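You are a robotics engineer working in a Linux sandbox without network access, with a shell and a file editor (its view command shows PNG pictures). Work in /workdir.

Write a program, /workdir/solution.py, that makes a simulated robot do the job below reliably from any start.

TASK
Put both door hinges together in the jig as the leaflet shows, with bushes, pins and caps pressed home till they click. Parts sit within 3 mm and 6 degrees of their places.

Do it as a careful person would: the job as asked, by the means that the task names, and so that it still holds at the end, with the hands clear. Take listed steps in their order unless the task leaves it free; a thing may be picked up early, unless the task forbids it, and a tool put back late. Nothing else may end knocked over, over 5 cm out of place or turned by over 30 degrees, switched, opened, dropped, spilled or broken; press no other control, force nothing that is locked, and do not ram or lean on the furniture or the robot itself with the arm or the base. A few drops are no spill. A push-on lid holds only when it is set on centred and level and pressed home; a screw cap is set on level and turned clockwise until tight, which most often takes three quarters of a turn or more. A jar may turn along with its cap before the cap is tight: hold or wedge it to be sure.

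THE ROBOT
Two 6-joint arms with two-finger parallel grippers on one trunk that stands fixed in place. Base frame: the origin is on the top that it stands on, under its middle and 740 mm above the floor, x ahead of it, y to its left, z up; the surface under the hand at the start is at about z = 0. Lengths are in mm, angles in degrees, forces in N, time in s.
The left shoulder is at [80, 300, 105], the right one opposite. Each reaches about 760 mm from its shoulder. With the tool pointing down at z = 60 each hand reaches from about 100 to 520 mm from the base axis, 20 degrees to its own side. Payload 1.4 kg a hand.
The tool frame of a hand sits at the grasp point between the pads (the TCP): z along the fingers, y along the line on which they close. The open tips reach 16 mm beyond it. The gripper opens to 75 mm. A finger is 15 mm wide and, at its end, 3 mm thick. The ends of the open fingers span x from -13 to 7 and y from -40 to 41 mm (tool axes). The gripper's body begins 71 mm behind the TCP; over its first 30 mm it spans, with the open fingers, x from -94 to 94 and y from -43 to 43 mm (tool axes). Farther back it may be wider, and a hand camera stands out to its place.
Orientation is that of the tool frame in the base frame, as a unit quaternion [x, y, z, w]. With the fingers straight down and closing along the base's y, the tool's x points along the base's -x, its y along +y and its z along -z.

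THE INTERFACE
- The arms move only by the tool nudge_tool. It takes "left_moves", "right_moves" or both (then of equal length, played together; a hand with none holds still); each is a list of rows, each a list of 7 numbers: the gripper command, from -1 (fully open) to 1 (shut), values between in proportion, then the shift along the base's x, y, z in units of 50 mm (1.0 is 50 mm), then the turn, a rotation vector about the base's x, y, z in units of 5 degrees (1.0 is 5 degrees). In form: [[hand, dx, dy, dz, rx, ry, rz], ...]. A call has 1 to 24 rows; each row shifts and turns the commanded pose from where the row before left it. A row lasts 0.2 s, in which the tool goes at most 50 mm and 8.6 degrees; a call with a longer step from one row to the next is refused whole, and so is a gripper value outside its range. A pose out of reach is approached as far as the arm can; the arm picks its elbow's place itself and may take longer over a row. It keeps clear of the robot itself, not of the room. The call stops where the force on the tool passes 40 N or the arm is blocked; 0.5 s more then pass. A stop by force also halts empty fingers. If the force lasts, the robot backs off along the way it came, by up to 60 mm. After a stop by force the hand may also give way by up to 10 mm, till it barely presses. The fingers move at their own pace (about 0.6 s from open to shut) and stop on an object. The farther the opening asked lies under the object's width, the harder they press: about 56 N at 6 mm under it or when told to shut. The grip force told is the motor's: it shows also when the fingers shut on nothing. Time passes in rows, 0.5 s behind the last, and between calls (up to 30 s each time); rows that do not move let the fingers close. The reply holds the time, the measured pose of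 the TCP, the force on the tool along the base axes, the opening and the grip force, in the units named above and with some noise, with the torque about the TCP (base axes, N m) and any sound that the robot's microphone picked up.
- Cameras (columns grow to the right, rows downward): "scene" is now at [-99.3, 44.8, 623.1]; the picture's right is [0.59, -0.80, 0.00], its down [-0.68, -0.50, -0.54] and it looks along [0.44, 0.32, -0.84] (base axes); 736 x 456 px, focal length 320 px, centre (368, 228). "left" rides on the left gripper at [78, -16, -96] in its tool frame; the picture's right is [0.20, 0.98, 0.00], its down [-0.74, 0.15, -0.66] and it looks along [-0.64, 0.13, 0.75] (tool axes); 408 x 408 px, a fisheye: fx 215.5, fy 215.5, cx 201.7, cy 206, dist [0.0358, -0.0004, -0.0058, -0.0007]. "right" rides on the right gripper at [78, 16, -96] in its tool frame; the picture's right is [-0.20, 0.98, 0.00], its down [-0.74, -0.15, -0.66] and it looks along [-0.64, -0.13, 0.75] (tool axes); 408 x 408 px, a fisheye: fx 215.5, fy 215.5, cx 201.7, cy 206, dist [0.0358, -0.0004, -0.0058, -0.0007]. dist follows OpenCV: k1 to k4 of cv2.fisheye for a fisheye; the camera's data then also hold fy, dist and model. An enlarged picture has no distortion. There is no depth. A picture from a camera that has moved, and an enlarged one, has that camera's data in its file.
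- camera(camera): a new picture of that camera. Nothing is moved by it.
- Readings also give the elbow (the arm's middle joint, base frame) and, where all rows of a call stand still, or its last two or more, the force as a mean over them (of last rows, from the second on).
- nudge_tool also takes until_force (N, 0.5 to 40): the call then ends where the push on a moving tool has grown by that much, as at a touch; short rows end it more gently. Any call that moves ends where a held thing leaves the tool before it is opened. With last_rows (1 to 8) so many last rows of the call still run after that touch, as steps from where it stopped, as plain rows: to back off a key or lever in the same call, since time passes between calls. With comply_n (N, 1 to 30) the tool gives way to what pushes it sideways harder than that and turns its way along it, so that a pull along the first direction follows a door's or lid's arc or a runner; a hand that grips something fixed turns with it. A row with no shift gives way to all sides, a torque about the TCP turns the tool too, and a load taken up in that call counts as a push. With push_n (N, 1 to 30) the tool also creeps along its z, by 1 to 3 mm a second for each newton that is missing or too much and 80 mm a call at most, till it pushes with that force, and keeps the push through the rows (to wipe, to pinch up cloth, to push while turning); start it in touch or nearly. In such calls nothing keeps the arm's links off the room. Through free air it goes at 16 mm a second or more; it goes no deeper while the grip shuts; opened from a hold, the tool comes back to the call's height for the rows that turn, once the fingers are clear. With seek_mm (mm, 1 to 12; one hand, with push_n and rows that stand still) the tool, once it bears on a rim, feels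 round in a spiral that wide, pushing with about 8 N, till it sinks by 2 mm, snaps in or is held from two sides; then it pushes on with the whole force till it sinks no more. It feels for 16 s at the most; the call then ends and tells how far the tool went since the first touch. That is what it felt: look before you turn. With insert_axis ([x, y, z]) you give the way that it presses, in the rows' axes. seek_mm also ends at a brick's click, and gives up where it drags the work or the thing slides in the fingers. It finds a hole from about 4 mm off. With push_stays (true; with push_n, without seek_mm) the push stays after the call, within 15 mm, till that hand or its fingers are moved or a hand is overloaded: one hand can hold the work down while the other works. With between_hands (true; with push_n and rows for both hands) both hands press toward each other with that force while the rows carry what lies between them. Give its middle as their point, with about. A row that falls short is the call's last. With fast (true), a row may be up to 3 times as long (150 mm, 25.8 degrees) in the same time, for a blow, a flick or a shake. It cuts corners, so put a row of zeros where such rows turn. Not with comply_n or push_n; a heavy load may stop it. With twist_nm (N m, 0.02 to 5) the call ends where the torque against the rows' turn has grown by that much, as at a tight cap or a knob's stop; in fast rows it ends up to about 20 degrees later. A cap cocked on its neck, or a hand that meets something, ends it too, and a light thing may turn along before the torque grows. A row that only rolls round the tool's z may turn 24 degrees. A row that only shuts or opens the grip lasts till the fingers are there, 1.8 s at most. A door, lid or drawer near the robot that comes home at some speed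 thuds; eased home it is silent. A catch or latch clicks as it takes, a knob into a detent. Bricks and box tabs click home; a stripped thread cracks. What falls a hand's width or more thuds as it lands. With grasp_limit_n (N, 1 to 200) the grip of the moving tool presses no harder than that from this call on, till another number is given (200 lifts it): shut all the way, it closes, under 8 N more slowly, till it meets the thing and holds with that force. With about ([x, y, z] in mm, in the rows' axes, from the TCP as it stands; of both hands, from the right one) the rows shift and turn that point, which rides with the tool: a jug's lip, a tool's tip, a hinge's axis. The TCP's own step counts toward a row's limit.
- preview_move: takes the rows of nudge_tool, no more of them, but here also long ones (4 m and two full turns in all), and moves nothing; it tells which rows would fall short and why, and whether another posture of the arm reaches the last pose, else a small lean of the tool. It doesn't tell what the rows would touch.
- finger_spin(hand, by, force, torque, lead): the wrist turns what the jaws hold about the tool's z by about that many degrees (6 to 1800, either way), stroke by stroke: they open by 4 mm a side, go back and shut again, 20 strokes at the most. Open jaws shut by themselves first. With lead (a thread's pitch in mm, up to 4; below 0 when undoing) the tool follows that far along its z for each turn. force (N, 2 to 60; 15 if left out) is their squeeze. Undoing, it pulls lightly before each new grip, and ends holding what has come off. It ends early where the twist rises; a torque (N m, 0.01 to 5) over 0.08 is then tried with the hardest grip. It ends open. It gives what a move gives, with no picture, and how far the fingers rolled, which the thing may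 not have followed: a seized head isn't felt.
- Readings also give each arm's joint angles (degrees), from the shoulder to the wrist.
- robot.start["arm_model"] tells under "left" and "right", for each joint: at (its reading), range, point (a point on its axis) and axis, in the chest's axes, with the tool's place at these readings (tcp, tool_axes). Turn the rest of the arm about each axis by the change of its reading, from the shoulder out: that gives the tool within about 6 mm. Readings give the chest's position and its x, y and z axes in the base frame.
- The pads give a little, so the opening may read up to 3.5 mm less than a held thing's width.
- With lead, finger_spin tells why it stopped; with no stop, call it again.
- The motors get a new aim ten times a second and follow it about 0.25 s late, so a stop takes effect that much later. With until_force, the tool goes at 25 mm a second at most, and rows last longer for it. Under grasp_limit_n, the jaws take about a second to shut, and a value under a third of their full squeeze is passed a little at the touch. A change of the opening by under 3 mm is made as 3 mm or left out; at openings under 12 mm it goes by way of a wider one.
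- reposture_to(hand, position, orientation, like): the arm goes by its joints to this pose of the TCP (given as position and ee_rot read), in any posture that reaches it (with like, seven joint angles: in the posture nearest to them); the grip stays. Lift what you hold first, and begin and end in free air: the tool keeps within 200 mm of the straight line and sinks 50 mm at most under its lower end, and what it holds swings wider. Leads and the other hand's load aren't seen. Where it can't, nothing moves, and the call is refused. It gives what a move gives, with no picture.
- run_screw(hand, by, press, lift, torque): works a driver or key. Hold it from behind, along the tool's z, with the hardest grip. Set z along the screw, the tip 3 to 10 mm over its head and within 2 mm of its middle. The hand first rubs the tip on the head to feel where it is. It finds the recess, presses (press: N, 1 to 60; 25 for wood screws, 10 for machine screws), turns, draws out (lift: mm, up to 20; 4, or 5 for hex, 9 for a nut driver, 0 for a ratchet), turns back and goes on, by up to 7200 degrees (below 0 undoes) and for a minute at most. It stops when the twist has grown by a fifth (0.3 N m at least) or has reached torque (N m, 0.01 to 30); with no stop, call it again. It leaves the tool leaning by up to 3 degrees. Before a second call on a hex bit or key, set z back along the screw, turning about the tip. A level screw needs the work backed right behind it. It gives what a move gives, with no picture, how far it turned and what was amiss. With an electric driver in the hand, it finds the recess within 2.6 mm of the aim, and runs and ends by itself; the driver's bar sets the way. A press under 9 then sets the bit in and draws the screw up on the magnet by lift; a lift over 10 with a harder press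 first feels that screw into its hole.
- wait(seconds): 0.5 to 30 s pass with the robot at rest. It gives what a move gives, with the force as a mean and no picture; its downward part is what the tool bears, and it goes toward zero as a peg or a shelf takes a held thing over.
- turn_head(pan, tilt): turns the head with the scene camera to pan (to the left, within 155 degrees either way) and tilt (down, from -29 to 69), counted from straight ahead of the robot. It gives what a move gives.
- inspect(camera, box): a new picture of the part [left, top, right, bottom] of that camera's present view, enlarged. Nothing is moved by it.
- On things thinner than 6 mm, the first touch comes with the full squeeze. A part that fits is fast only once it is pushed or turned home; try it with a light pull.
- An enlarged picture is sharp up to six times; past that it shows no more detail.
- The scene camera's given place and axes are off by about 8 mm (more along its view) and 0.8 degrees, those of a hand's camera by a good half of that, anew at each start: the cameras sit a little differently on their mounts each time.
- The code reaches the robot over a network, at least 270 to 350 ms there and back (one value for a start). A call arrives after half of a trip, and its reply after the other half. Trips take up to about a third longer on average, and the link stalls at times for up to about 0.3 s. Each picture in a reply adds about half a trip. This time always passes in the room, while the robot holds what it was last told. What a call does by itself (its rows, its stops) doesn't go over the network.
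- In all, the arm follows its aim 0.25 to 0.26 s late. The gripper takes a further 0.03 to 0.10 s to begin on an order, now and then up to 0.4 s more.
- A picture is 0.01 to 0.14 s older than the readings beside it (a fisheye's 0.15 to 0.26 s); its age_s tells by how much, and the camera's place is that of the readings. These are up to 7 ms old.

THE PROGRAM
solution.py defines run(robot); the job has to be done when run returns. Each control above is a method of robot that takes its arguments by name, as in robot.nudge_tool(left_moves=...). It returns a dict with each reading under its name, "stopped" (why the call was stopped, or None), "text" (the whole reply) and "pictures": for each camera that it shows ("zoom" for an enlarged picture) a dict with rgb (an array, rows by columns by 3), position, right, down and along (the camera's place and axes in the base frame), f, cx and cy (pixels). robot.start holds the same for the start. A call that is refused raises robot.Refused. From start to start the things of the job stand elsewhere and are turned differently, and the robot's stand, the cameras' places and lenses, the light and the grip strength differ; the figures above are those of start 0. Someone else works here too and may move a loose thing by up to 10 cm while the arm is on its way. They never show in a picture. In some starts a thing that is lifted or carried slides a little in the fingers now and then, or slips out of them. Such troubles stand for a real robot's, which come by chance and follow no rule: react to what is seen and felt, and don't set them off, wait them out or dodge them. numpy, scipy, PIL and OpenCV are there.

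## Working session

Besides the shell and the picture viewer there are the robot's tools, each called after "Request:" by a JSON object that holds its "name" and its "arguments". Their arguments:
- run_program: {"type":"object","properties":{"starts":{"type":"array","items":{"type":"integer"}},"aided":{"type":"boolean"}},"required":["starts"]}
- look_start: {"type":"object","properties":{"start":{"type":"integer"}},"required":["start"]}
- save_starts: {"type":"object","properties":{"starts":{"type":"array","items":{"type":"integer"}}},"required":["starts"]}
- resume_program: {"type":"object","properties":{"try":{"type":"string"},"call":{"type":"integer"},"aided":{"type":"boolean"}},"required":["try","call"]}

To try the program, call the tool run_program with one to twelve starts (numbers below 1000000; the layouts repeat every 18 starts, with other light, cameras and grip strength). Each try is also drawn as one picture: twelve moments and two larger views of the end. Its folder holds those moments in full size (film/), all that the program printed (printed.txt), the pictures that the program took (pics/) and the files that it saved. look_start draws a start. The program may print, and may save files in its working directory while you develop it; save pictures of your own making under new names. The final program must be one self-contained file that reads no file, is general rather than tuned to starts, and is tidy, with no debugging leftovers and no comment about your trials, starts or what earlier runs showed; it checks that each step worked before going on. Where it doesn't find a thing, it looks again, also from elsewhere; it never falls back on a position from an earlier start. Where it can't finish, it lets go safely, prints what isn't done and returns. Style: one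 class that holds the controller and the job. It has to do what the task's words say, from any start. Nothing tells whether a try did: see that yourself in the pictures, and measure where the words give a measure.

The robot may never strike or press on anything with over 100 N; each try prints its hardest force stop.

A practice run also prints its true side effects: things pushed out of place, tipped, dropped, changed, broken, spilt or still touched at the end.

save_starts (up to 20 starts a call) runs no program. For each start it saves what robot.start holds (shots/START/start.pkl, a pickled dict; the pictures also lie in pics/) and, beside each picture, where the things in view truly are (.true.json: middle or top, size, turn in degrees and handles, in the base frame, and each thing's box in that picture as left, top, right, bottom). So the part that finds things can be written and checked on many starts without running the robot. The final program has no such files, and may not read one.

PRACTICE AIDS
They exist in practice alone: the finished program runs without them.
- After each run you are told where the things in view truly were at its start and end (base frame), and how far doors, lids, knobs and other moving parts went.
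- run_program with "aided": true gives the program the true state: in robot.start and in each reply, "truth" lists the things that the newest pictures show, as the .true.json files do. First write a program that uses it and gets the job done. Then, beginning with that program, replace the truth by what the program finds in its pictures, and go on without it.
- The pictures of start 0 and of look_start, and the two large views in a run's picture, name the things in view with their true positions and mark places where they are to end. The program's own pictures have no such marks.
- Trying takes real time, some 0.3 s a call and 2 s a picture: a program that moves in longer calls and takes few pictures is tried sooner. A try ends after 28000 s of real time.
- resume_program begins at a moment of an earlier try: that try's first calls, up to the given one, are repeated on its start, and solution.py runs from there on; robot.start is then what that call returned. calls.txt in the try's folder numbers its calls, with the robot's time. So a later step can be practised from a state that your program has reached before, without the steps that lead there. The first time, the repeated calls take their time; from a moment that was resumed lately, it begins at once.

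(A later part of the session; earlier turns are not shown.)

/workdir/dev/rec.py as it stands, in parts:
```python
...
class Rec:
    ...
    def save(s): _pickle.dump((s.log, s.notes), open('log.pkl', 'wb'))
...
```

```bash
cd /workdir; grep -n "^class \|^def run\|^import\|^from" solution.py; sed -n 1,30p solution.py; grep -c "^def " solution.py; grep -n "#" solution.py | wc -l
```

```text
7:import re
8:from contextlib import suppress
9:from functools import lru_cache
10:from itertools import product
11:from types import SimpleNamespace
13:import cv2
14:import numpy as np
15:from scipy.sparse.csgraph import dijkstra
16:from scipy.spatial import ConvexHull
17:from scipy.spatial.distance import cdist
18:from scipy.spatial.transform import Rotation
811:class HingeAssembly:
2087:def run(robot):
"""Assemble two door hinges in their jig.

The outlines of the parts are fitted to the cameras' pictures. Each fit corrects one common estimate of where the parts are and
of how far the arms' readings are off. The moves are planned in that estimate, and each step is checked by sight, by the
fingers' opening or by its click before the next one begins. Lengths are in mm, angles in degrees, poses are 4 x 4 matrices.
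"""
import re
from contextlib import suppress
from functools import lru_cache
from itertools import product
from types import SimpleNamespace

import cv2
import numpy as np
from scipy.sparse.csgraph import dijkstra
from scipy.spatial import ConvexHull
from scipy.spatial.distance import cdist
from scipy.spatial.transform import Rotation


# ------------------------------------------------------------------ geometry
X, Y, Z = np.eye(3)


def rot(v):
    """Rotation matrix of a rotation vector in degrees."""
    return cv2.Rodrigues(np.radians(np.asarray(v, float)))[0]


def rotvec(R):
73
58
```

Request:
{"name": "run_program", "arguments": {"starts": [167,168,169,170,171,172,173,174,175,176,177,178]}}

```text
start 167: the program ran to its end; ended at 607 s after 424 calls; force stops 0; side effects: none; picture: runs/056_start167/film.png
truly, at the start (base frame, mm): body leaf middle [185.0, 85.0, 22.0], turned 106.0 degrees; forked door leaf middle [381.0, 83.0, 33.0], turned 100.0 degrees; stop roller middle [167.0, 550.0, 28.0], turned -93.0 degrees; body leaf middle [155.0, -18.0, 22.0], turned 95.0 degrees; forked door leaf middle [328.0, -17.0, 33.0], turned 96.0 degrees; stop roller middle [87.0, 554.0, 28.0], turned -93.0 degrees; hinge bush middle [169.0, 600.0, 36.0], turned -93.0 degrees; hinge pin middle [171.0, 650.0, 32.0], turned -93.0 degrees; roller cap middle [164.0, 500.0, 29.0], turned -93.0 degrees; hinge bush middle [89.0, 604.0, 36.0], turned -93.0 degrees; hinge pin middle [91.0, 654.0, 32.0], turned -93.0 degrees; roller cap middle [84.0, 504.0, 29.0], turned -93.0 degrees; hinge parts board middle [128.0, 577.0, 15.0], turned 87.0 degrees
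truly, at the end (base frame, mm): body leaf middle [190.0, 240.0, 40.0], turned 90.0 degrees; forked door leaf middle [228.0, 360.0, 45.0], turned 90.0 degrees; stop roller middle [238.0, 241.0, 62.0], turned -152.0 degrees; body leaf middle [190.0, 360.0, 40.0], turned 90.0 degrees; forked door leaf middle [228.0, 240.0, 45.0], turned 90.0 degrees; stop roller middle [238.0, 360.0, 62.0], turned -77.0 degrees; hinge pin middle [210.0, 240.0, 40.0], turned -173.0 degrees; roller cap middle [238.0, 360.0, 75.0], turned -141.0 degrees; hinge pin middle [210.0, 360.0, 40.0], turned -143.0 degrees; roller cap middle [238.0, 240.0, 75.0], turned 137.0 degrees; work gloves middle [-149.0, 762.0, 13.0], turned 82.0 degrees; hinge parts board middle [128.0, 577.0, 15.0], turned 88.0 degrees; leaflet middle [-139.0, 298.0, 133.0], turned 95.0 degrees
Both hinges are put together.

start 168: the program ran to its end; ended at 595 s after 402 calls; force stops 0; side effects: none; picture: runs/056_start168/film.png
truly, at the start (base frame, mm): body leaf middle [185.0, 45.0, 22.0], turned -61.0 degrees; forked door leaf middle [78.0, -74.0, 33.0], turned -53.0 degrees; stop roller middle [335.0, -469.0, 28.0], turned 108.0 degrees; body leaf middle [35.0, 133.0, 22.0], turned -17.0 degrees; forked door leaf middle [-84.0, -122.0, 33.0], turned -75.0 degrees; stop roller middle [411.0, -445.0, 28.0], turned 108.0 degrees; hinge bush middle [350.0, -517.0, 36.0], turned 108.0 degrees; hinge pin middle [365.0, -564.0, 32.0], turned 108.0 degrees; roller cap middle [320.0, -421.0, 29.0], turned 108.0 degrees; hinge bush middle [426.0, -492.0, 36.0], turned 108.0 degrees; hinge pin middle [441.0, -540.0, 32.0], turned 108.0 degrees; roller cap middle [396.0, -397.0, 29.0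], turned 108.0 degrees; hinge parts board middle [380.0, -481.0, 15.0], turned -72.0 degrees; leaflet middle [523.0, -7.0, 133.0], turned -39.0 degrees
truly, at the end (base frame, mm): body leaf middle [212.0, -128.0, 40.0], turned -45.0 degrees; forked door leaf middle [186.0, -154.0, 45.0], turned -45.0 degrees; stop roller middle [178.0, -162.0, 62.0], turned 164.0 degrees; body leaf middle [297.0, -212.0, 40.0], turned -45.0 degrees; forked door leaf middle [270.0, -239.0, 45.0], turned -45.0 degrees; stop roller middle [263.0, -246.0, 62.0], turned -116.0 degrees; hinge pin middle [198.0, -142.0, 40.0], turned -167.0 degrees; roller cap middle [263.0, -246.0, 75.0], turned 144.0 degrees; hinge pin middle [283.0, -226.0, 40.0], turned 154.0 degrees; roller cap middle [178.0, -161.0, 75.0], turned 153.0 degrees; hinge parts board middle [380.0, -481.0, 15.0], turned -72.0 degrees
Both hinges are put together.

start 169: the program ran to its end; ended at 659 s after 425 calls; force stops 0; side effects: none; picture: runs/056_start169/film.png
truly, at the start (base frame, mm): body leaf middle [139.0, 60.0, 22.0], turned 77.0 degrees; forked door leaf middle [315.0, 62.0, 33.0], turned 58.0 degrees; stop roller middle [186.0, 610.0, 28.0], turned -57.0 degrees; body leaf middle [196.0, -79.0, 22.0], turned 55.0 degrees; forked door leaf middle [297.0, -38.0, 33.0], turned 73.0 degrees; stop roller middle [119.0, 566.0, 28.0], turned -57.0 degrees; hinge bush middle [159.0, 652.0, 36.0], turned -57.0 degrees; hinge pin middle [132.0, 694.0, 32.0], turned -57.0 degrees; roller cap middle [213.0, 567.0, 29.0], turned -57.0 degrees; hinge bush middle [92.0, 608.0, 36.0], turned -57.0 degrees; hinge pin middle [65.0, 651.0, 32.0], turned -57.0 degrees; roller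 cap middle [146.0, 524.0, 29.0], turned -57.0 degrees; hinge parts board middle [139.0, 609.0, 15.0], turned 123.0 degrees
truly, at the end (base frame, mm): body leaf middle [190.0, 360.0, 40.0], turned 90.0 degrees; forked door leaf middle [228.0, 240.0, 45.0], turned 90.0 degrees; stop roller middle [238.0, 360.0, 62.0], turned -89.0 degrees; body leaf middle [190.0, 240.0, 40.0], turned 90.0 degrees; forked door leaf middle [228.0, 360.0, 45.0], turned 90.0 degrees; stop roller middle [238.0, 240.0, 62.0], turned -151.0 degrees; hinge pin middle [210.0, 360.0, 40.0], turned -98.0 degrees; roller cap middle [238.0, 360.0, 75.0], turned -99.0 degrees; hinge pin middle [210.0, 240.0, 40.0], turned -146.0 degrees; roller cap middle [238.0, 240.0, 75.0], turned -139.0 degrees; hinge parts board middle [139.0, 609.0, 15.0], turned 123.0 degrees; leaflet middle [-145.0, 291.0, 133.0], turned 87.0 degrees; scrap tray middle [180.0, -730.0, 15.0], turned 87.0 degrees
Both hinges are put together.

start 170: the program ran to its end; ended at 446 s after 309 calls; force stops 0; side effects: none; picture: runs/056_start170/film.png
truly, at the start (base frame, mm): body leaf middle [275.0, 7.0, 22.0], turned -96.0 degrees; forked door leaf middle [155.0, -16.0, 33.0], turned -91.0 degrees; stop roller middle [122.0, -463.0, 28.0], turned 77.0 degrees; body leaf middle [251.0, 95.0, 22.0], turned -77.0 degrees; forked door leaf middle [105.0, 102.0, 33.0], turned -110.0 degrees; stop roller middle [200.0, -481.0, 28.0], turned 77.0 degrees; hinge bush middle [111.0, -512.0, 36.0], turned 77.0 degrees; hinge pin middle [100.0, -560.0, 32.0], turned 77.0 degrees; roller cap middle [133.0, -414.0, 29.0], turned 77.0 degrees; hinge bush middle [189.0, -529.0, 36.0], turned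 77.0 degrees; hinge pin middle [178.0, -578.0, 32.0], turned 77.0 degrees; roller cap middle [211.0, -432.0, 29.0], turned 77.0 degrees; leaflet middle [486.0, -148.0, 133.0], turned -83.0 degrees; hinge parts board middle [155.0, -496.0, 15.0], turned -103.0 degrees; work gloves middle [499.0, -662.0, 13.0], turned -98.0 degrees
truly, at the end (base frame, mm): body leaf middle [159.0, -140.0, 40.0], turned -90.0 degrees; forked door leaf middle [155.0, -16.0, 33.0], turned -91.0 degrees; stop roller middle [112.0, -140.0, 62.0], turned -159.0 degrees; body leaf middle [160.0, -260.0, 40.0], turned -90.0 degrees; forked door leaf middle [121.0, -140.0, 45.0], turned -90.0 degrees; hinge pin middle [100.0, -560.0, 32.0], turned 77.0 degrees; roller cap middle [111.0, -140.0, 75.0], turned 131.0 degrees; hinge bush middle [140.0, -260.0, 36.0], turned 30.0 degrees; hinge pin middle [139.0, -140.0, 40.0], turned -163.0 degrees; roller cap middle [211.0, -432.0, 29.0], turned 77.0 degrees; hinge parts board middle [156.0, -496.0, 15.0], turned -103.0 degrees; work gloves middle [499.0, -662.0, 13.0], turned -98.0 degrees
Not done: fork 1: the block that an arm stands on takes up its seat
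Not done: pin 1: a step before it isn't done
Not done: roller 1: a step before it isn't done
Not done: cap 1: a step before it isn't done

start 171: the program ran to its end; ended at 814 s after 468 calls; force stops 0; side effects: none; picture: runs/056_start171/film.png
truly, at the start (base frame, mm): body leaf middle [81.0, 80.0, 22.0], turned 92.0 degrees; forked door leaf middle [366.0, 108.0, 33.0], turned 95.0 degrees; stop roller middle [301.0, 545.0, 28.0], turned -105.0 degrees; body leaf middle [199.0, 45.0, 22.0], turned 60.0 degrees; forked door leaf middle [344.0, 17.0, 33.0], turned 100.0 degrees; stop roller middle [224.0, 566.0, 28.0], turned -105.0 degrees; hinge bush middle [314.0, 594.0, 36.0], turned -105.0 degrees; hinge pin middle [327.0, 642.0, 32.0], turned -105.0 degrees; roller cap middle [289.0, 497.0, 29.0], turned -105.0 degrees; hinge bush middle [237.0, 614.0, 36.0], turned -105.0 degrees; hinge pin middle [250.0, 662.0, 32.0], turned -105.0 degrees; roller cap middle [211.0, 517.0, 29.0], turned -105.0 degrees; hinge parts board middle [269.0, 580.0, 15.0], turned 75.0 degrees
truly, at the end (base frame, mm): body leaf middle [190.0, 240.0, 40.0], turned 90.0 degrees; forked door leaf middle [228.0, 360.0, 45.0], turned 90.0 degrees; stop roller middle [238.0, 240.0, 62.0], turned -152.0 degrees; body leaf middle [190.0, 360.0, 40.0], turned 90.0 degrees; forked door leaf middle [228.0, 240.0, 45.0], turned 90.0 degrees; stop roller middle [238.0, 360.0, 62.0], turned -131.0 degrees; hinge bush middle [210.0, 360.0, 36.0], turned -178.0 degrees; hinge pin middle [210.0, 240.0, 40.0], turned -152.0 degrees; roller cap middle [238.0, 360.0, 75.0], turned -120.0 degrees; hinge pin middle [210.0, 360.0, 40.0], turned -133.0 degrees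; roller cap middle [238.0, 240.0, 75.0], turned -178.0 degrees; work gloves middle [-149.0, 762.0, 13.0], turned 82.0 degrees; hinge parts board middle [269.0, 580.0, 15.0], turned 75.0 degrees; leaflet middle [-137.0, 275.0, 133.0], turned 93.0 degrees
Not done: body 0: it isn't seen in its place at the end

start 172: the program ran to its end; ended at 863 s after 559 calls; force stops 0; side effects: none; picture: runs/056_start172/film.png
truly, at the start (base frame, mm): body leaf middle [114.0, 33.0, 22.0], turned -6.0 degrees; forked door leaf middle [-84.0, -102.0, 33.0], turned -20.0 degrees; stop roller middle [316.0, -465.0, 28.0], turned 160.0 degrees; body leaf middle [70.0, 140.0, 22.0], turned -48.0 degrees; forked door leaf middle [-146.0, 10.0, 33.0], turned -67.0 degrees; stop roller middle [343.0, -390.0, 28.0], turned 160.0 degrees; hinge bush middle [363.0, -482.0, 36.0], turned 160.0 degrees; hinge pin middle [410.0, -499.0, 32.0], turned 160.0 degrees; roller cap middle [269.0, -448.0, 29.0], turned 160.0 degrees; hinge bush middle [390.0, -407.0, 36.0], turned 160.0 degrees; hinge pin middle [437.0, -424.0, 32.0], turned 160.0 degrees; roller cap middle [296.0, -373.0, 29.0], turned 160.0 degrees; hinge parts board middle [353.0, -436.0, 15.0], turned -20.0 degrees; leaflet middle [420.0, 4.0, 133.0], turned -47.0 degrees
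truly, at the end (base frame, mm): body leaf middle [141.0, -128.0, 40.0], turned -45.0 degrees; forked door leaf middle [199.0, -239.0, 45.0], turned -45.0 degrees; stop roller middle [192.0, -246.0, 62.0], turned -94.0 degrees; body leaf middle [226.0, -212.0, 40.0], turned -45.0 degrees; forked door leaf middle [114.0, -154.0, 45.0], turned -45.0 degrees; stop roller middle [107.0, -161.0, 62.0], turned -113.0 degrees; hinge pin middle [127.0, -141.0, 40.0], turned -113.0 degrees; roller cap middle [192.0, -246.0, 75.0], turned -175.0 degrees; hinge bush middle [127.0, -141.0, 36.0], turned -100.0 degrees; hinge pin middle [212.0, -226.0, 40.0], turned -173.0 degrees; roller cap middle [107.0, -161.0, 75.0], turned -124.0 degrees; hinge parts board middle [353.0, -436.0, 15.0], turned -20.0 degrees
Both hinges are put together.

start 173: the program ran to its end; ended at 593 s after 411 calls; force stops 0; side effects: none; picture: runs/056_start173/film.png
truly, at the start (base frame, mm): body leaf middle [174.0, 105.0, 22.0], turned 66.0 degrees; forked door leaf middle [332.0, 110.0, 33.0], turned 92.0 degrees; stop roller middle [399.0, 577.0, 28.0], turned -84.0 degrees; body leaf middle [104.0, -35.0, 22.0], turned 56.0 degrees; forked door leaf middle [336.0, -27.0, 33.0], turned 109.0 degrees; stop roller middle [320.0, 569.0, 28.0], turned -84.0 degrees; hinge bush middle [394.0, 627.0, 36.0], turned -84.0 degrees; hinge pin middle [389.0, 677.0, 32.0], turned -84.0 degrees; roller cap middle [405.0, 527.0, 29.0], turned -84.0 degrees; hinge bush middle [315.0, 619.0, 36.0], turned -84.0 degrees; hinge pin middle [310.0, 668.0, 32.0], turned -84.0 degrees; roller cap middle [325.0, 519.0, 29.0], turned -84.0 degrees; hinge parts board middle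 [357.0, 598.0, 15.0], turned 96.0 degrees; work gloves middle [-149.0, 762.0, 13.0], turned 82.0 degrees; leaflet middle [-155.0, 385.0, 133.0], turned 91.0 degrees
truly, at the end (base frame, mm): body leaf middle [190.0, 360.0, 40.0], turned 90.0 degrees; forked door leaf middle [228.0, 360.0, 45.0], turned 90.0 degrees; stop roller middle [238.0, 240.0, 62.0], turned -19.0 degrees; body leaf middle [190.0, 240.0, 40.0], turned 90.0 degrees; forked door leaf middle [228.0, 240.0, 45.0], turned 90.0 degrees; stop roller middle [238.0, 360.0, 62.0], turned 2.0 degrees; hinge bush middle [210.0, 240.0, 36.0], turned -119.0 degrees; hinge pin middle [210.0, 240.0, 40.0], turned -119.0 degrees; roller cap middle [238.0, 240.0, 75.0], turned 121.0 degrees; hinge bush middle [210.0, 360.0, 36.0], turned -48.0 degrees; hinge pin middle [210.0, 360.0, 40.0], turned -88.0 degrees; roller cap middle [238.0, 360.0, 75.0], turned -90.0 degrees; leaflet middle [-155.0, 385.0, 133.0], turned 91.0 degrees; hinge parts board middle [357.0, 598.0, 15.0], turned 96.0 degrees; scrap tray middle [180.0, -730.0, 15.0], turned 87.0 degrees
Both hinges are put together.

start 174: the program ran to its end; ended at 660 s after 425 calls; force stops 0; side effects: none; picture: runs/056_start174/film.png
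truly, at the start (base frame, mm): body leaf middle [265.0, 413.0, 22.0], turned -80.0 degrees; forked door leaf middle [-21.0, 438.0, 33.0], turned -117.0 degrees; stop roller middle [194.0, -65.0, 28.0], turned 95.0 degrees; body leaf middle [230.0, 509.0, 22.0], turned -87.0 degrees; forked door leaf middle [137.0, 430.0, 33.0], turned -70.0 degrees; stop roller middle [274.0, -58.0, 28.0], turned 95.0 degrees; hinge bush middle [199.0, -115.0, 36.0], turned 95.0 degrees; hinge pin middle [203.0, -165.0, 32.0], turned 95.0 degrees; roller cap middle [189.0, -15.0, 29.0], turned 95.0 degrees; hinge bush middle [278.0, -107.0, 36.0], turned 95.0 degrees; hinge pin middle [283.0, -157.0, 32.0], turned 95.0 degrees; roller cap middle [269.0, -8.0, 29.0], turned 95.0 degrees; work gloves middle [499.0, -262.0, 13.0], turned -98.0 degrees; leaflet middle [477.0, 322.0, 133.0], turned -97.0 degrees; hinge parts board middle [236.0, -86.0, 15.0], turned -85.0 degrees; pencil middle [530.0, -700.0, 4.0], turned -76.0 degrees
truly, at the end (base frame, mm): body leaf middle [160.0, 260.0, 40.0], turned -90.0 degrees; forked door leaf middle [-21.0, 438.0, 33.0], turned -117.0 degrees; body leaf middle [160.0, 140.0, 40.0], turned -90.0 degrees; forked door leaf middle [122.0, 140.0, 45.0], turned -90.0 degrees; stop roller middle [112.0, 140.0, 62.0], turned 18.0 degrees; hinge bush middle [140.0, 260.0, 36.0], turned 58.0 degrees; roller cap middle [112.0, 140.0, 75.0], turned 111.0 degrees; hinge pin middle [140.0, 140.0, 40.0], turned 150.0 degrees; roller cap middle [269.0, -8.0, 29.0], turned 95.0 degrees; pencil middle [530.0, -700.0, 4.0], turned -76.0 degrees
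Not done: fork 0: the block that an arm stands on takes up its seat
Not done: pin 0: a step before it isn't done
Not done: roller 0: a step before it isn't done
Not done: cap 0: a step before it isn't done

start 175: the program ran to its end; ended at 569 s after 395 calls; force stops 0; side effects: none; picture: runs/056_start175/film.png
truly, at the start (base frame, mm): body leaf middle [85.0, -476.0, 22.0], turned 111.0 degrees; forked door leaf middle [374.0, -377.0, 33.0], turned 61.0 degrees; stop roller middle [282.0, 28.0, 28.0], turned -88.0 degrees; body leaf middle [215.0, -462.0, 22.0], turned 94.0 degrees; forked door leaf middle [224.0, -563.0, 33.0], turned 76.0 degrees; stop roller middle [203.0, 25.0, 28.0], turned -88.0 degrees; hinge bush middle [281.0, 78.0, 36.0], turned -88.0 degrees; hinge pin middle [279.0, 128.0, 32.0], turned -88.0 degrees; roller cap middle [284.0, -22.0, 29.0], turned -88.0 degrees; hinge bush middle [201.0, 75.0, 36.0], turned -88.0 degrees; hinge pin middle [199.0, 125.0, 32.0], turned -88.0 degrees; roller cap middle [204.0, -25.0, 29.0], turned -88.0 degrees; hinge parts board middle [242.0, 52.0, 15.0], turned 92.0 degrees
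truly, at the end (base frame, mm): body leaf middle [190.0, -310.0, 40.0], turned 90.0 degrees; forked door leaf middle [228.0, -190.0, 45.0], turned 90.0 degrees; stop roller middle [238.0, -190.0, 62.0], turned -20.0 degrees; body leaf middle [190.0, -190.0, 40.0], turned 90.0 degrees; forked door leaf middle [228.0, -310.0, 45.0], turned 90.0 degrees; stop roller middle [238.0, -310.0, 62.0], turned -180.0 degrees; hinge bush middle [210.0, -190.0, 36.0], turned -149.0 degrees; hinge pin middle [210.0, -190.0, 40.0], turned -141.0 degrees; roller cap middle [238.0, -310.0, 75.0], turned -160.0 degrees; hinge pin middle [210.0, -310.0, 40.0], turned 160.0 degrees; roller cap middle [238.0, -190.0, 75.0], turned -119.0 degrees
Both hinges are put together.

start 176: the program ran to its end; ended at 569 s after 407 calls; force stops 0; side effects: none; picture: runs/056_start176/film.png
truly, at the start (base frame, mm): body leaf middle [80.0, 92.0, 22.0], turned 61.0 degrees; forked door leaf middle [312.0, 94.0, 33.0], turned 97.0 degrees; stop roller middle [229.0, 596.0, 28.0], turned -96.0 degrees; body leaf middle [107.0, -38.0, 22.0], turned 105.0 degrees; forked door leaf middle [359.0, 0.0, 33.0], turned 79.0 degrees; stop roller middle [150.0, 604.0, 28.0], turned -96.0 degrees; hinge bush middle [234.0, 646.0, 36.0], turned -96.0 degrees; hinge pin middle [239.0, 696.0, 32.0], turned -96.0 degrees; roller cap middle [224.0, 547.0, 29.0], turned -96.0 degrees; hinge bush middle [155.0, 654.0, 36.0], turned -96.0 degrees; hinge pin middle [160.0, 704.0, 32.0], turned -96.0 degrees; roller cap middle [145.0, 554.0, 29.0], turned -96.0 degrees; hinge parts board middle [192.0, 625.0, 15.0], turned 84.0 degrees
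truly, at the end (base frame, mm): body leaf middle [190.0, 240.0, 40.0], turned 90.0 degrees; forked door leaf middle [228.0, 240.0, 45.0], turned 90.0 degrees; stop roller middle [238.0, 240.0, 62.0], turned -152.0 degrees; body leaf middle [190.0, 360.0, 40.0], turned 90.0 degrees; forked door leaf middle [228.0, 360.0, 45.0], turned 90.0 degrees; stop roller middle [238.0, 360.0, 62.0], turned -117.0 degrees; hinge pin middle [210.0, 240.0, 40.0], turned -163.0 degrees; roller cap middle [238.0, 240.0, 75.0], turned -151.0 degrees; hinge pin middle [210.0, 360.0, 40.0], turned -122.0 degrees; roller cap middle [238.0, 360.0, 75.0], turned -132.0 degrees; work gloves middle [-149.0, 762.0, 13.0], turned 82.0 degrees; hinge parts board middle [192.0, 625.0, 15.0], turned 84.0 degrees; leaflet middle [-138.0, 329.0, 133.0], turned 86.0 degrees
Both hinges are put together.

start 177: the program ran to its end; ended at 702 s after 459 calls; force stops 0; side effects: none; picture: runs/056_start177/film.png
truly, at the start (base frame, mm): body leaf middle [271.0, 48.0, 22.0], turned -122.0 degrees; forked door leaf middle [102.0, 42.0, 33.0], turned -101.0 degrees; stop roller middle [190.0, -426.0, 28.0], turned 108.0 degrees; body leaf middle [191.0, 194.0, 22.0], turned -91.0 degrees; forked door leaf middle [102.0, 131.0, 33.0], turned -95.0 degrees; stop roller middle [266.0, -400.0, 28.0], turned 108.0 degrees; hinge bush middle [206.0, -473.0, 36.0], turned 108.0 degrees; hinge pin middle [221.0, -520.0, 32.0], turned 108.0 degrees; roller cap middle [174.0, -378.0, 29.0], turned 108.0 degrees; hinge bush middle [282.0, -448.0, 36.0], turned 108.0 degrees; hinge pin middle [297.0, -495.0, 32.0], turned 108.0 degrees; roller cap middle [250.0, -353.0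, 29.0], turned 108.0 degrees; hinge parts board middle [236.0, -437.0, 15.0], turned -72.0 degrees; work gloves middle [549.0, -612.0, 13.0], turned -98.0 degrees
truly, at the end (base frame, mm): body leaf middle [210.0, -90.0, 40.0], turned -90.0 degrees; forked door leaf middle [172.0, -210.0, 45.0], turned -91.0 degrees; stop roller middle [162.0, -90.0, 62.0], turned -156.0 degrees; body leaf middle [210.0, -210.0, 40.0], turned -90.0 degrees; forked door leaf middle [172.0, -90.0, 45.0], turned -90.0 degrees; stop roller middle [162.0, -210.0, 62.0], turned 153.0 degrees; hinge pin middle [190.0, -90.0, 40.0], turned -156.0 degrees; roller cap middle [162.0, -210.0, 75.0], turned -168.0 degrees; hinge pin middle [190.0, -210.0, 40.0], turned 165.0 degrees; roller cap middle [162.0, -90.0, 75.0], turned -147.0 degrees
Both hinges are put together.

start 178: the program ran to its end; ended at 596 s after 417 calls; force stops 0; side effects: none; picture: runs/056_start178/film.png
truly, at the start (base frame, mm): body leaf middle [81.0, 117.0, 22.0], turned 74.0 degrees; forked door leaf middle [344.0, 120.0, 33.0], turned 57.0 degrees; stop roller middle [244.0, 564.0, 28.0], turned -94.0 degrees; body leaf middle [179.0, -57.0, 22.0], turned 92.0 degrees; forked door leaf middle [366.0, -8.0, 33.0], turned 133.0 degrees; stop roller middle [165.0, 570.0, 28.0], turned -94.0 degrees; hinge bush middle [248.0, 614.0, 36.0], turned -94.0 degrees; hinge pin middle [252.0, 664.0, 32.0], turned -94.0 degrees; roller cap middle [241.0, 514.0, 29.0], turned -94.0 degrees; hinge bush middle [168.0, 620.0, 36.0], turned -94.0 degrees; hinge pin middle [172.0, 670.0, 32.0], turned -94.0 degrees; roller cap middle [161.0, 520.0, 29.0], turned -94.0 degrees; hinge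 parts board middle [206.0, 592.0, 15.0], turned 86.0 degrees
truly, at the end (base frame, mm): body leaf middle [190.0, 240.0, 40.0], turned 90.0 degrees; forked door leaf middle [228.0, 240.0, 45.0], turned 90.0 degrees; stop roller middle [238.0, 360.0, 62.0], turned -116.0 degrees; body leaf middle [190.0, 360.0, 40.0], turned 90.0 degrees; forked door leaf middle [228.0, 360.0, 45.0], turned 90.0 degrees; stop roller middle [238.0, 240.0, 62.0], turned -170.0 degrees; hinge pin middle [210.0, 360.0, 40.0], turned -161.0 degrees; roller cap middle [238.0, 360.0, 75.0], turned -120.0 degrees; hinge pin middle [210.0, 240.0, 40.0], turned -170.0 degrees; roller cap middle [238.0, 240.0, 75.0], turned -180.0 degrees; work gloves middle [-149.0, 762.0, 13.0], turned 82.0 degrees; hinge parts board middle [206.0, 592.0, 15.0], turned 86.0 degrees; leaflet middle [-141.0, 327.0, 133.0], turned 87.0 degrees
Both hinges are put together.
```

```bash
cd /workdir; sed -n '/def review/,$p' src/44_job.py; sed -n '/def hand_views/,/^    def [a-z_]*(.*/p' src/41_look.py; tail -12 runs/056_start171/calls.txt; ls runs/056_start171/pics | tail -8; cat dev/show.py
```

```text
    def review(self):
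        """Look once more at each finished hinge, and note the parts that have left their places."""
        for station in (0, 1):
            if f"cap {station}" not in self.undone:
                for view in self.hand_views(self.middle(f"fork {station}"), 1):
                    view = self.picture(view.source, np.vstack([self.bounds(f"{kind} {station}", 10) for kind in STEPS]))
                    self.observe(view, "jig")
                    for name in (f"{kind} {station}" for kind in ("body", "fork", "roller", "cap")):
                        found = self.observe(view, name, (3, 3, 1, 1, 1, 4 * (kind_of(name) not in ROUND)))
                        shift, angle = self.off_seat(name)
                        self.trail("review", name, found, shift, angle)
                        if not found or max(norm(shift[:2]), abs(shift[2])) > 3 or angle > 6:
                            self.undone[name] = "it isn't seen in its place at the end"

    def work(self):
        """Do the job, leave the hands clear of it, and tell what isn't done."""
        try:
            self.survey()
            for hand in SIDE:
                self.choose_rest(hand)
            self.assemble()
            self.review()
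        except Exception as error:  # whatever went wrong, the hands still have to let go and get clear
            self.undone["the job"] = error
        self.set_down()
        for hand in SIDE:
            with suppress(*self.troubles):
                self.park(hand)
        print("\n".join(f"Not done: {name}: {why}" for name, why in self.undone.items()) or "Both hinges are put together.")
    def hand_views(self, near, count, name=None):
        """Pictures from a hand over one part of the bench after another, the nearest to the place first."""
        places = GRID[::30, ::30][cv2.GaussianBlur(self.bench, (0, 0), 10)[::30, ::30] > 0.15]
        for place in [near] + sorted(places, key=lambda place: norm(place - near))[1:count]:
            tools = self.stances(place, (130,))
            costs = {hand: self.costs(hand, tools[:, None], 75) + 20 * hides(hand, tools, place) + 3 * (hand != self.active)
                     + self.chance.uniform(0, 1.5, len(tools)) for hand in SIDE}
            hand = min(SIDE, key=lambda hand: costs[hand].min())
            if costs[hand].min() < np.inf:
                with suppress(RuntimeError):
                    self.take_turn(hand)
                    self.arms[hand].opening = 75.0
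                    self.go(hand, tools[costs[hand].argmin()])
                if name:
                    self.nodes[name].lost = True
                yield self.picture(hand)

    def overviews(self, near):
457 798.8 s inspect
458 799.7 s preview_move
459 802.4 s nudge_tool
460 802.8 s inspect
461 803.3 s inspect
462 804.6 s preview_move
463 806.9 s nudge_tool
464 807.2 s inspect
465 807.8 s inspect
466 809.8 s nudge_tool
467 810.1 s preview_move
468 814.0 s nudge_tool
502_zoom.json
502_zoom.png
503_zoom.json
503_zoom.png
507_zoom.json
507_zoom.png
508_zoom.json
508_zoom.png
"""show.py run first last [cols scale] : overlays of the observations between two calls"""
from lib import *
run=sys.argv[1]; a,b=int(sys.argv[2]),int(sys.argv[3]); cols=int(sys.argv[4]) if len(sys.argv)>4 else 4; sc=float(sys.argv[5]) if len(sys.argv)>5 else 1
d,log,notes=rlog(run); idx=[i for i,(n,k,r) in enumerate(log) if n in('inspect','camera') and 'refused' not in r]
fs=[f for f in sorted(glob.glob(d+'/pics/*.png'),key=lambda f:int(f.split('/')[-1].split('_')[0])) if not f.split('/')[-1].startswith('000')]; ims=[]
for i,f in zip(idx,fs):
    if not a<=i<=b: continue
    N=[n for n in notes if n[0]==i and n[1]=='observe']; v=load(f)
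    items={n[2]:(finger_shape(round(2*n[7])/2) if n[2] in SIDE else SHAPES[kind_of(n[2])],n[4]) for n in N}
    if N and N[0][8][0]!='s' and N[0][8].split()[0] not in items: items['f']=(finger_shape(round(2*N[0][7])/2),N[0][6][N[0][8].split()[0]])
    im=overlay(v,list(items.values()) if 'raw' not in sys.argv else [],sc,.6); cv2.putText(im,'%d '%i+' '.join('%s %.2f'%(n[2],n[5]) for n in N),(3,12),0,.4,(255,0,255)); ims.append(im)
sheet(ims,'view/a.png',cols); print(len(ims))
```

```bash
cd /workdir; cat src/41_look.py
```

```text
    # --------------------------------------------------------------- looking
    @staticmethod
    def read_pose(picture):
        u, _, v = np.linalg.svd(np.array([picture["right"], picture["down"], picture["along"]], float).T)
        return frame(picture["position"], u @ v)

    def picture(self, camera, points=None):
        """A picture of that camera, enlarged as far as it still takes in the points."""
        lens = self.robot.start["pictures"][camera]
        middle = np.array(lens["rgb"].shape[1::-1]) / 2
        half = middle * (0.8 if camera in SIDE else 1)
        if points is not None:
            P = apply(inv(self.pose(camera + " camera")), points)
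            angle = np.arctan2(norm(P[:, :2]), P[:, 2]).clip(0, 1.2)
            radius = angle * (1 + lens["dist"][0] * angle ** 2) if camera in SIDE else np.tan(angle)
            uv = np.clip((lens["cx"], lens["cy"]) + lens["f"] * radius[:, None] * unit(P[:, :2]), middle - half, middle + half)
            small = middle * max((np.ptp(uv, axis=0) / middle).max() / 2, 0.18)
            middle, half = np.clip((uv.min(0) + uv.max(0)) / 2, middle - half + small, middle + half - small), small
        box = [int(v) for v in np.r_[middle - half, middle + half]]
        picture = self.ask("inspect", camera=camera, box=box)["pictures"]["zoom"]
        if camera not in SIDE:
            self.head = self.read_pose(picture)
        rgb = cv2.GaussianBlur(np.float32(picture["rgb"]) * self.gains[camera], (0, 0), 0.8)
        centre = np.array([picture["cx"], picture["cy"]]) - 0.5
        view = view_of(rgb, float(picture["f"]), centre, np.full(rgb.shape[:2], FAR, np.float32))
        if points is not None and view.f > 5.5 * norm(P.mean(0)):
            view = shrunk(view, 5 * norm(P.mean(0)) / view.f)
        view.source, view.camera = camera, camera + " camera"
        self.shade(view)
        return view

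    def shade(self, view):
        """Mark where the robot itself shows in the picture."""
        balls = [np.c_[np.linspace(*POLE[:2], 60), np.full(60, POLE[2])]]
        for hand, arm in self.arms.items():
            own = arm_balls(hand, arm.opening)
            own = own[own[:, 0] < (2 if hand == view.source else 7)]
            balls.append(np.c_[place_balls(chain(hand, self.true_joints(hand)), own), own[:, 4]])
        balls = np.vstack(balls)
        P = apply(inv(self.pose(view.camera)), balls[:, :3])
        for k in np.argsort(-P[:, 2]):
            if P[k, 2] > max(2 * balls[k, 3], 0.4 * norm(P[k])):
                rays = unit(P[k]) + balls[k, 3] / norm(P[k]) * GLOBE
                cv2.fillConvexPoly(view.depth, cv2.convexHull(project(view, 1000 * rays).astype(np.int32)), float(P[k, 2]))

    def screens(self, view, name):
        """The things that may hide this one in the picture, with their poses in the camera's frame."""
        names = self.things() + [view.source] * (view.source in SIDE)
        return [(self.model(n), self.pose(n, view.camera)) for n in names if n != name]

    def observe(self, view, name, doubt=None, about=None):
        """Find the thing in the picture near where it is expected, and learn from it. Tells whether it was found.

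        A doubt says how far it may have moved meanwhile; that is believed only where it fits the picture clearly better."""
        prior, J = self.relation(name, view.camera)
        model, kind, best = self.model(name), kind_of(name), None
        ray = inv(prior)[:3, 3] - model.middle
        spread = J @ self.cov @ J.T + 0.01 * np.eye(6)
        spread[:3, :3] += np.outer(ray, ray) * (0.002 if name == "jig" else 0.025 if kind in ROUND else 0.006) ** 2
        least = 0.6 if name in SIDE else 0.54 if name == "jig" else 0.45 if kind in LOOKS else 0.5
        efforts = (1, 6) if name in SIDE else (1, 3) if name == "jig" else (1,)
        for more in [np.zeros((6, 6))] + ([] if doubt is None else [self.spread_of(name, doubt, about)]):
            fit = locate(view, model, prior, spread + more, self.screens(view, name), efforts)
            fit.step, fit.more = twist(inv(prior) @ fit.pose), more
            surprise = fit.step @ np.linalg.solve(spread + more, fit.step)
            allowed = 150 if fit.found > 0.7 and fit.count > 200 else 60 if doubt is None else 30
            if fit.found >= least - 0.06 * (kind == "body" and fit.count > 220) and fit.count >= 15 and surprise < allowed:
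                best = fit if not best or fit.support > 1.12 * best.support and fit.found > best.found + 5 / fit.count else best
            if not more.any() or best is None or best is fit:  # DEV
                self.trail("observe", view, name, prior, fit, surprise)
        if name in self.nodes:
            self.nodes[name].absences = 0 if best else self.nodes[name].absences + (fit.count > 60 and fit.found < 0.35)
        if best:
            if best.more.any():
                self.loosen(name, best.more)
            self.learn(J, spread + best.more, best.step, best.information)
        return bool(best)

    # ------------------------------------------------------------- searching
    def from_above(self, view, image, height):
        """The image as a map of the bench at that height."""
        P = apply(inv(self.pose(view.camera)), GRID + height * Z)
        uv = np.where(P[..., 2:] > 30, project(view, P), -9).astype(np.float32)
        return cv2.remap(np.float32(image), uv[..., 0], uv[..., 1], cv2.INTER_LINEAR)

    def spots(self, view, name, near):
        """Places where something of the thing's colour and size lies that nothing known accounts for, the likeliest first."""
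        kind, model = kind_of(name), self.model(name)
        known = cv2.dilate(np.uint8(view.depth < FAR), np.ones((3, 3) if near is None else (19, 19)))
        ground, nests = np.zeros_like(known), np.zeros_like(known)
        tops = [SHAPES["jig"], SHAPES["board"]] * (near is not None) + [FEET] * (kind in LOOKS)
        for other, at in self.screens(view, name) + [(FEET, inv(self.pose(view.camera)))]:
            mask = ground if any(other is top for top in tops) else known
            mask |= silhouette(view, other.solids, at)
            nests |= silhouette(view, [piece for piece in other.solids if piece.look == "yellow"], at)
        known, bench, grey = cv2.dilate(known, np.ones((3, 3))), likeness(view.rgb, "bench"), view.rgb.mean(2) + 1
        if kind in LOOKS:
            own = likeness(view.rgb, LOOKS[kind]) * (1 - 0.75 * (kind == "bush") * cv2.dilate(nests, np.ones((5, 5))))
        else:
            darker = ramp(1 - grey / cv2.dilate(grey, np.ones((31, 31))), 0.15, 0.4)
            own = np.where(ground, darker, 1) * (1 - bench) * (1 - (kind != "board") * likeness(view.rgb, "brass"))
        layers = np.dstack([own * (1 - known), np.maximum(bench, ground) * (1 - known), 1 - known])
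        own, around, shown = np.moveaxis(self.from_above(view, layers, min(model.middle[2], 22)), -1, 0)

        def blurred(image, share=0.5):
            return cv2.GaussianBlur(image, (0, 0), share * model.size / CELL)

        score = (blurred(own, 0.18) - blurred(own)) * ramp(blurred(around) / (blurred(shown) + 1e-6), 0.25, 0.55)
        peaks = (score > 0.06) & (score == cv2.dilate(score, np.ones((7, 7))))
        places, eye = GRID[peaks] + min(model.middle[2], 22) * Z, self.pose(view.camera)[:3, 3]
        for place in places[:len(places) * (near is not None)]:
            raised = {top: place + (eye - place) * top / (eye[2] - place[2]) for top in (BOARD_TOP, PLATE_TOP)}
            place[:] = next((spot for top, spot in raised.items() if self.top_at(spot) == top), place)
        doubt = 1 if near is None else 1 + (norm(places[:, :2] - near[:2]) / 120) ** 2
        by_place, by_looks = (np.argsort(np.argsort(-value)) for value in (score[peaks] / doubt, score[peaks]))
        return places[np.argsort(np.minimum(by_place, by_looks + 1.5))]

    def top_at(self, spot, margin=0.0):
        """How high the surface is on which a thing would lie there."""
        tops = [top for name, top in (("jig", PLATE_TOP), ("board", BOARD_TOP)) if name in self.things()
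                and (np.abs(apply(inv(self.pose(name)), spot)[:2]) < self.model(name).high[:2] + margin).all()]
        return max(tops, default=0.0)

    def recognise(self, view, name, model, poses, reach, least, lean=1.0):
        """Search the picture for the thing near these poses, and take note of it where it is found.

        Straight edges are everywhere, so a bare leaf has to show its holes too, unless it has just been sighted there."""
        camera, others = self.pose(view.camera), self.screens(view, name)
        fit = search(view, camera, model, poses, reach, others, lean)
        if lean > 1 and fit.found > 0.36:  # it may be propped up, and a leaf looks much the same from either side
            centre = frame(model.dots.mean(0))
            poses = [camera @ fit.pose @ centre @ frame(R=rot(turn) @ rot(Y * flip)) @ inv(centre)
                     for turn in self.chance.normal(0, 12, (200, 3)) for flip in (0, 180)]
            fit = max(fit, search(view, camera, model, poses, reach / 2, others, lean), key=worth)
        self.trail("observe", view, name, fit.pose, fit, -1)
        shown = fit.count / max(len(outline(whole_view(view), model, fit.pose).P), 1)
        middle = apply(camera @ fit.pose, model.middle)
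        expected = self.sighting is not None and norm(middle - self.sighting) < 30
        bare = kind_of(name) in ("body", "fork") and len(model.P) == len(self.model(name).P)
        least += 0.4 * max(0.75 - shown, 0) + 0.7 * max(0.6 - fit.holes, 0) * (bare and not expected)
        twins = [other for other in self.things() if other != name and kind_of(other) == kind_of(name)]
        if fit.found < least or fit.count < 40 or any(norm(self.middle(twin) - middle) < 0.4 * model.size for twin in twins):
            return False
        if min(norm(middle - apply(pose, model.middle)) for pose in poses) > 2 * reach + 10:
            return False
        depth = np.r_[0.04 * (inv(fit.pose)[:3, 3] - model.middle), 0, 0, 0]
        self.declare(name, view.camera, fit.pose, np.zeros(6))
        self.loosen(name, np.diag([4, 4, 4, 9, 9, 9]) + np.outer(depth, depth), fit.pose @ frame(model.middle))
        self.hand_over(name, None)
        if lean == 1:
            at = self.pose(name)
            rest = max(poses, key=lambda pose: pose[2, :3] @ at[2, :3])
            level = flat(0, 0, 0, yaw_of(at @ inv(rest))) @ rest
            level[:2, 3] += (apply(at, model.middle) - apply(level, model.middle))[:2]
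            self.assume(name, None, level, (FAR, FAR, 0.2, 0.1, 0.1, FAR), model.middle)
        return True

    def gaps(self, name, points):
        """How near the points come to each of the other things, and to the robot's feet."""
        others = [other for other in self.things() if other not in (name, *self.riders(name))]
        gaps = {other: gap_to(self.model(other), apply(inv(self.pose(other)), points), FAR).min() for other in others}
        return {**gaps, "feet": gap_to(FEET, points, FAR).min()}

    def is_crowded(self, view, name, spot):
        """Whether a leaf that fell there may lean on something tall. The loose leaves that it may have shoved are observed."""
        gaps = self.gaps(name, spot[None])
        for other, gap in gaps.items():
            if gap < 55 and kind_of(other) in ("body", "fork") and self.nodes[other].parent is None:
                any(self.observe(view, other, doubt) for doubt in ((4, 4, 0.5, 1, 1, 6), (14, 14, 0.5, 1, 1, 25)))
        return any(gap < 45 for other, gap in gaps.items() if other != "jig")

    def seek(self, view, name, near, tried):
        """Take a closer look at the places in the picture where the thing may be. Tells whether it was found.

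        A part that is lost may have fallen over. On the jig, at an edge or against another thing it may lean any way."""
        kind, model = kind_of(name), self.loaded(name)
        if kind == "leaflet":
            return self.seek_leaflet(view)
        if kind == "board":
            model = group(model, [(SHAPES[part], np.array([x, y, z])) for part, (x, z) in BOARD.items() for y in (-40, 40)])
        misses = self.nodes[name].misses if near is not None else []
        fresh = [spot for spot in self.spots(view, name, near)
                 if all(norm(spot - other) > 25 for other in tried.setdefault(kind, []))
                 and sum(norm((spot - miss)[:2]) < 25 for miss in misses) < 3]
        for spot in fresh[:4 if near is None else 5]:
            tried[kind].append(spot)
            close = self.picture(view.source, spot + corners(*np.outer((-0.62, 0.62), (1, 1, 0.4)) * (model.size + 20)))
            floor = self.top_at(spot) if near is not None else 0.0
            at_edge = self.top_at(spot, model.size / 3) != self.top_at(spot, -model.size / 3)
            crowded = near is not None and kind not in ROUND and self.is_crowded(close, name, spot)
            uneven = crowded or near is not None and (floor == PLATE_TOP or at_edge)
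            nearby = norm(spot - self.pose(view.camera)[:3, 3]) < (1.5 if near is None else 2.5) * model.size
            places = [spot] + [spot + rot(Z * turn) @ X * 0.17 * model.size for turn in range(0, 360 * nearby, 60)]
            poses = lying(kind, places, floor, upright=near is None)
            if uneven:
                leans = self.chance.normal(0, 8, (len(poses), 3)) * (1, 1, 0)
                poses += [frame(spot + 5 * Z, rot(lean)) @ shifted(pose, -spot) for pose, lean in zip(poses, leans)]
            poses += [flat(*spot[:2], floor, self.chance.uniform(0, 360)) @ resting(kind, down)
                      for down in self.chance.normal(size=(600 * crowded, 3))]
            if self.recognise(close, name, model, poses, 0.3 * model.size, 0.56, 12.0 if uneven else 1.0):
                if kind == "board":
                    self.take_stock(close)
                if uneven and min(self.gaps(name, apply(self.pose(name), model.dots)).values()) > 6:  # it leans on nothing
                    self.recognise(close, name, model, lying(kind, [self.middle(name)], 0.0), 0.15 * model.size, 0.56)
                return True
        return False

    def seek_leaflet(self, view):
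        """The leaflet stands behind the jig, with its back to the wall."""
        if "jig" not in self.things():
            return False
        jig = self.pose("jig")
        poses = [jig @ flat(x, 345, 0, yaw) for x in (-100, 0, 100) for yaw in (-12, -6, 0, 6, 12)]
        if not self.recognise(view, "leaflet", SHAPES["leaflet"], poses, 70, 0.5):
            return False
        self.wall = np.r_[-jig[:3, 1], (self.bounds("leaflet") @ jig[:3, 1]).max()]
        return True

    def take_stock(self, view):
        """Put the small parts at their places on the board, each first one at the place that is seen to hold it more surely."""
        board = self.pose("board", view.camera)
        for kind, (x, z) in BOARD.items():
            places = [frame((x, y, z)) for y in (-40, 40)]
            fits = [refine(view, SHAPES[kind], board @ at, board @ at, (3, 3, 2, 1, 1, 1), [(SHAPES["board"], board)])
                    for at in places]
            for station, k in enumerate(np.argsort([-fit.found if fit.count > 10 else -0.5 for fit in fits])):
                self.declare(f"{kind} {station}", "board", places[k], (2, 2, 0.3, 0.5, 0.5, 0.01))

    def head_views(self, pans):
        """Pictures from the head, turned to one pan after another."""
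        for pan in pans:
            self.ask("turn_head", pan=float(np.clip(pan, -150, 150)), tilt=64.0)
            self.loosen("scene camera", (0.5, 0.5, 0.5, 0.1, 0.1, 0.1))
            view = self.picture("scene")
            self.bench = np.maximum(self.bench, self.from_above(view, likeness(view.rgb, "bench"), 0))
            yield view

    def hand_views(self, near, count, name=None):
        """Pictures from a hand over one part of the bench after another, the nearest to the place first."""
        places = GRID[::30, ::30][cv2.GaussianBlur(self.bench, (0, 0), 10)[::30, ::30] > 0.15]
        for place in [near] + sorted(places, key=lambda place: norm(place - near))[1:count]:
            tools = self.stances(place, (130,))
            costs = {hand: self.costs(hand, tools[:, None], 75) + 20 * hides(hand, tools, place) + 3 * (hand != self.active)
                     + self.chance.uniform(0, 1.5, len(tools)) for hand in SIDE}
            hand = min(SIDE, key=lambda hand: costs[hand].min())
            if costs[hand].min() < np.inf:
                with suppress(RuntimeError):
                    self.take_turn(hand)
                    self.arms[hand].opening = 75.0
                    self.go(hand, tools[costs[hand].argmin()])
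                if name:
                    self.nodes[name].lost = True
                yield self.picture(hand)

    def overviews(self, near):
        """Pictures in which to search: from the working hand, from the head, and then from the hands moved about."""
        if self.active:
            self.grip(self.active, 75 if self.pose(self.active)[2, 3] > FLOOR + 15 else self.arms[self.active].opening)
            yield self.picture(self.active)
        pan = self.robot.start["head pan, tilt"][0] if near is None else np.degrees(np.arctan2(near[1], max(near[0], 0) + 150))
        yield from self.head_views(pan + np.array([0, -45, 45]))
        if self.wall is not None:
            yield from self.hand_views(self.middle("jig") if near is None else near, 5)
            for hand in SIDE:
                self.park(hand)
        yield from self.head_views(pan + np.array([-20, 20, -100, 100]))
        if self.wall is not None:
            yield from self.hand_views(self.middle("jig") if near is None else near, 16)

    def survey(self):
        """Look from one place after another until the jig, the leaflet, the board and the leaves are found."""
        names = ["jig", "leaflet", "board", "fork 0", "fork 1", "body 0", "body 1"]
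        for view in self.overviews(None):
            tried = {}
            names = [name for name in names if not self.seek(view, name, None, tried)]
            if not names:
                return
        raise RuntimeError("can't find the " + " and the ".join(names))

    def seek_in_nest(self, name):
        """A leaf that is lost over a seat may have dropped into it, with what it carried. Tells whether it is seen there."""
        model, self.sighting = self.loaded(name), None
        for seat in [self.seat(f"{kind_of(name)} {station}") for station in (0, 1) if kind_of(name) not in ROUND]:
            if norm((apply(seat, model.middle) - self.nodes[name].misses[-1])[:2]) < 40:
                for view in self.hand_views(seat[:3, 3], 1, name):
                    close = self.picture(view.source, apply(seat, corners(model.P.min(0) - 15, model.P.max(0) + 15)))
                    self.observe(close, "jig")
                    return self.recognise(close, name, model, [seat], 10, 0.56, 3.0)
        return False

    def find_again(self, name):
        """Search for a lost part around where it was first missed, and tell whether it was found.

        What is seen from afar has to pass a close look too."""
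        node = self.nodes[name]
        if self.seek_in_nest(name):
            return True
        for rider in [other for other in self.nodes if self.nodes[other].parent == name and kind_of(other) == "fork"]:
            with suppress(RuntimeError):
                self.lose(rider, "has come off")
        for view in self.overviews(node.misses[0]):
            self.trail("seek", name)
            self.sighting = None
            if self.seek(view, name, node.misses[0], {}):
                self.sighting = self.middle(name)
                if view.source in SIDE and norm((self.sighting - self.pose(view.source)[:3, 3])[:2]) < 90:
                    return True
                if all(self.seek(close, name, self.sighting, {}) for close in self.hand_views(self.sighting, 1, name)):
                    return True
                node.misses.append(self.sighting)
        return False
```

```bash
cd /workdir; python3 - <<'E'
from PIL import Image
import glob
fs=['runs/056_start171/pics/%d_zoom.png'%k for k in (502,503,507,508)]
ims=[Image.open(f).convert('RGB') for f in fs]
W=sum(i.width for i in ims[:2]); H=ims[0].height+ims[2].height
o=Image.new('RGB',(W,H))
for k,i in enumerate(ims): o.paste(i,((k%2)*ims[0].width,(k//2)*ims[0].height))
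o.save('view/a.png'); print(o.size)
E
```

```text
(816, 816)
```

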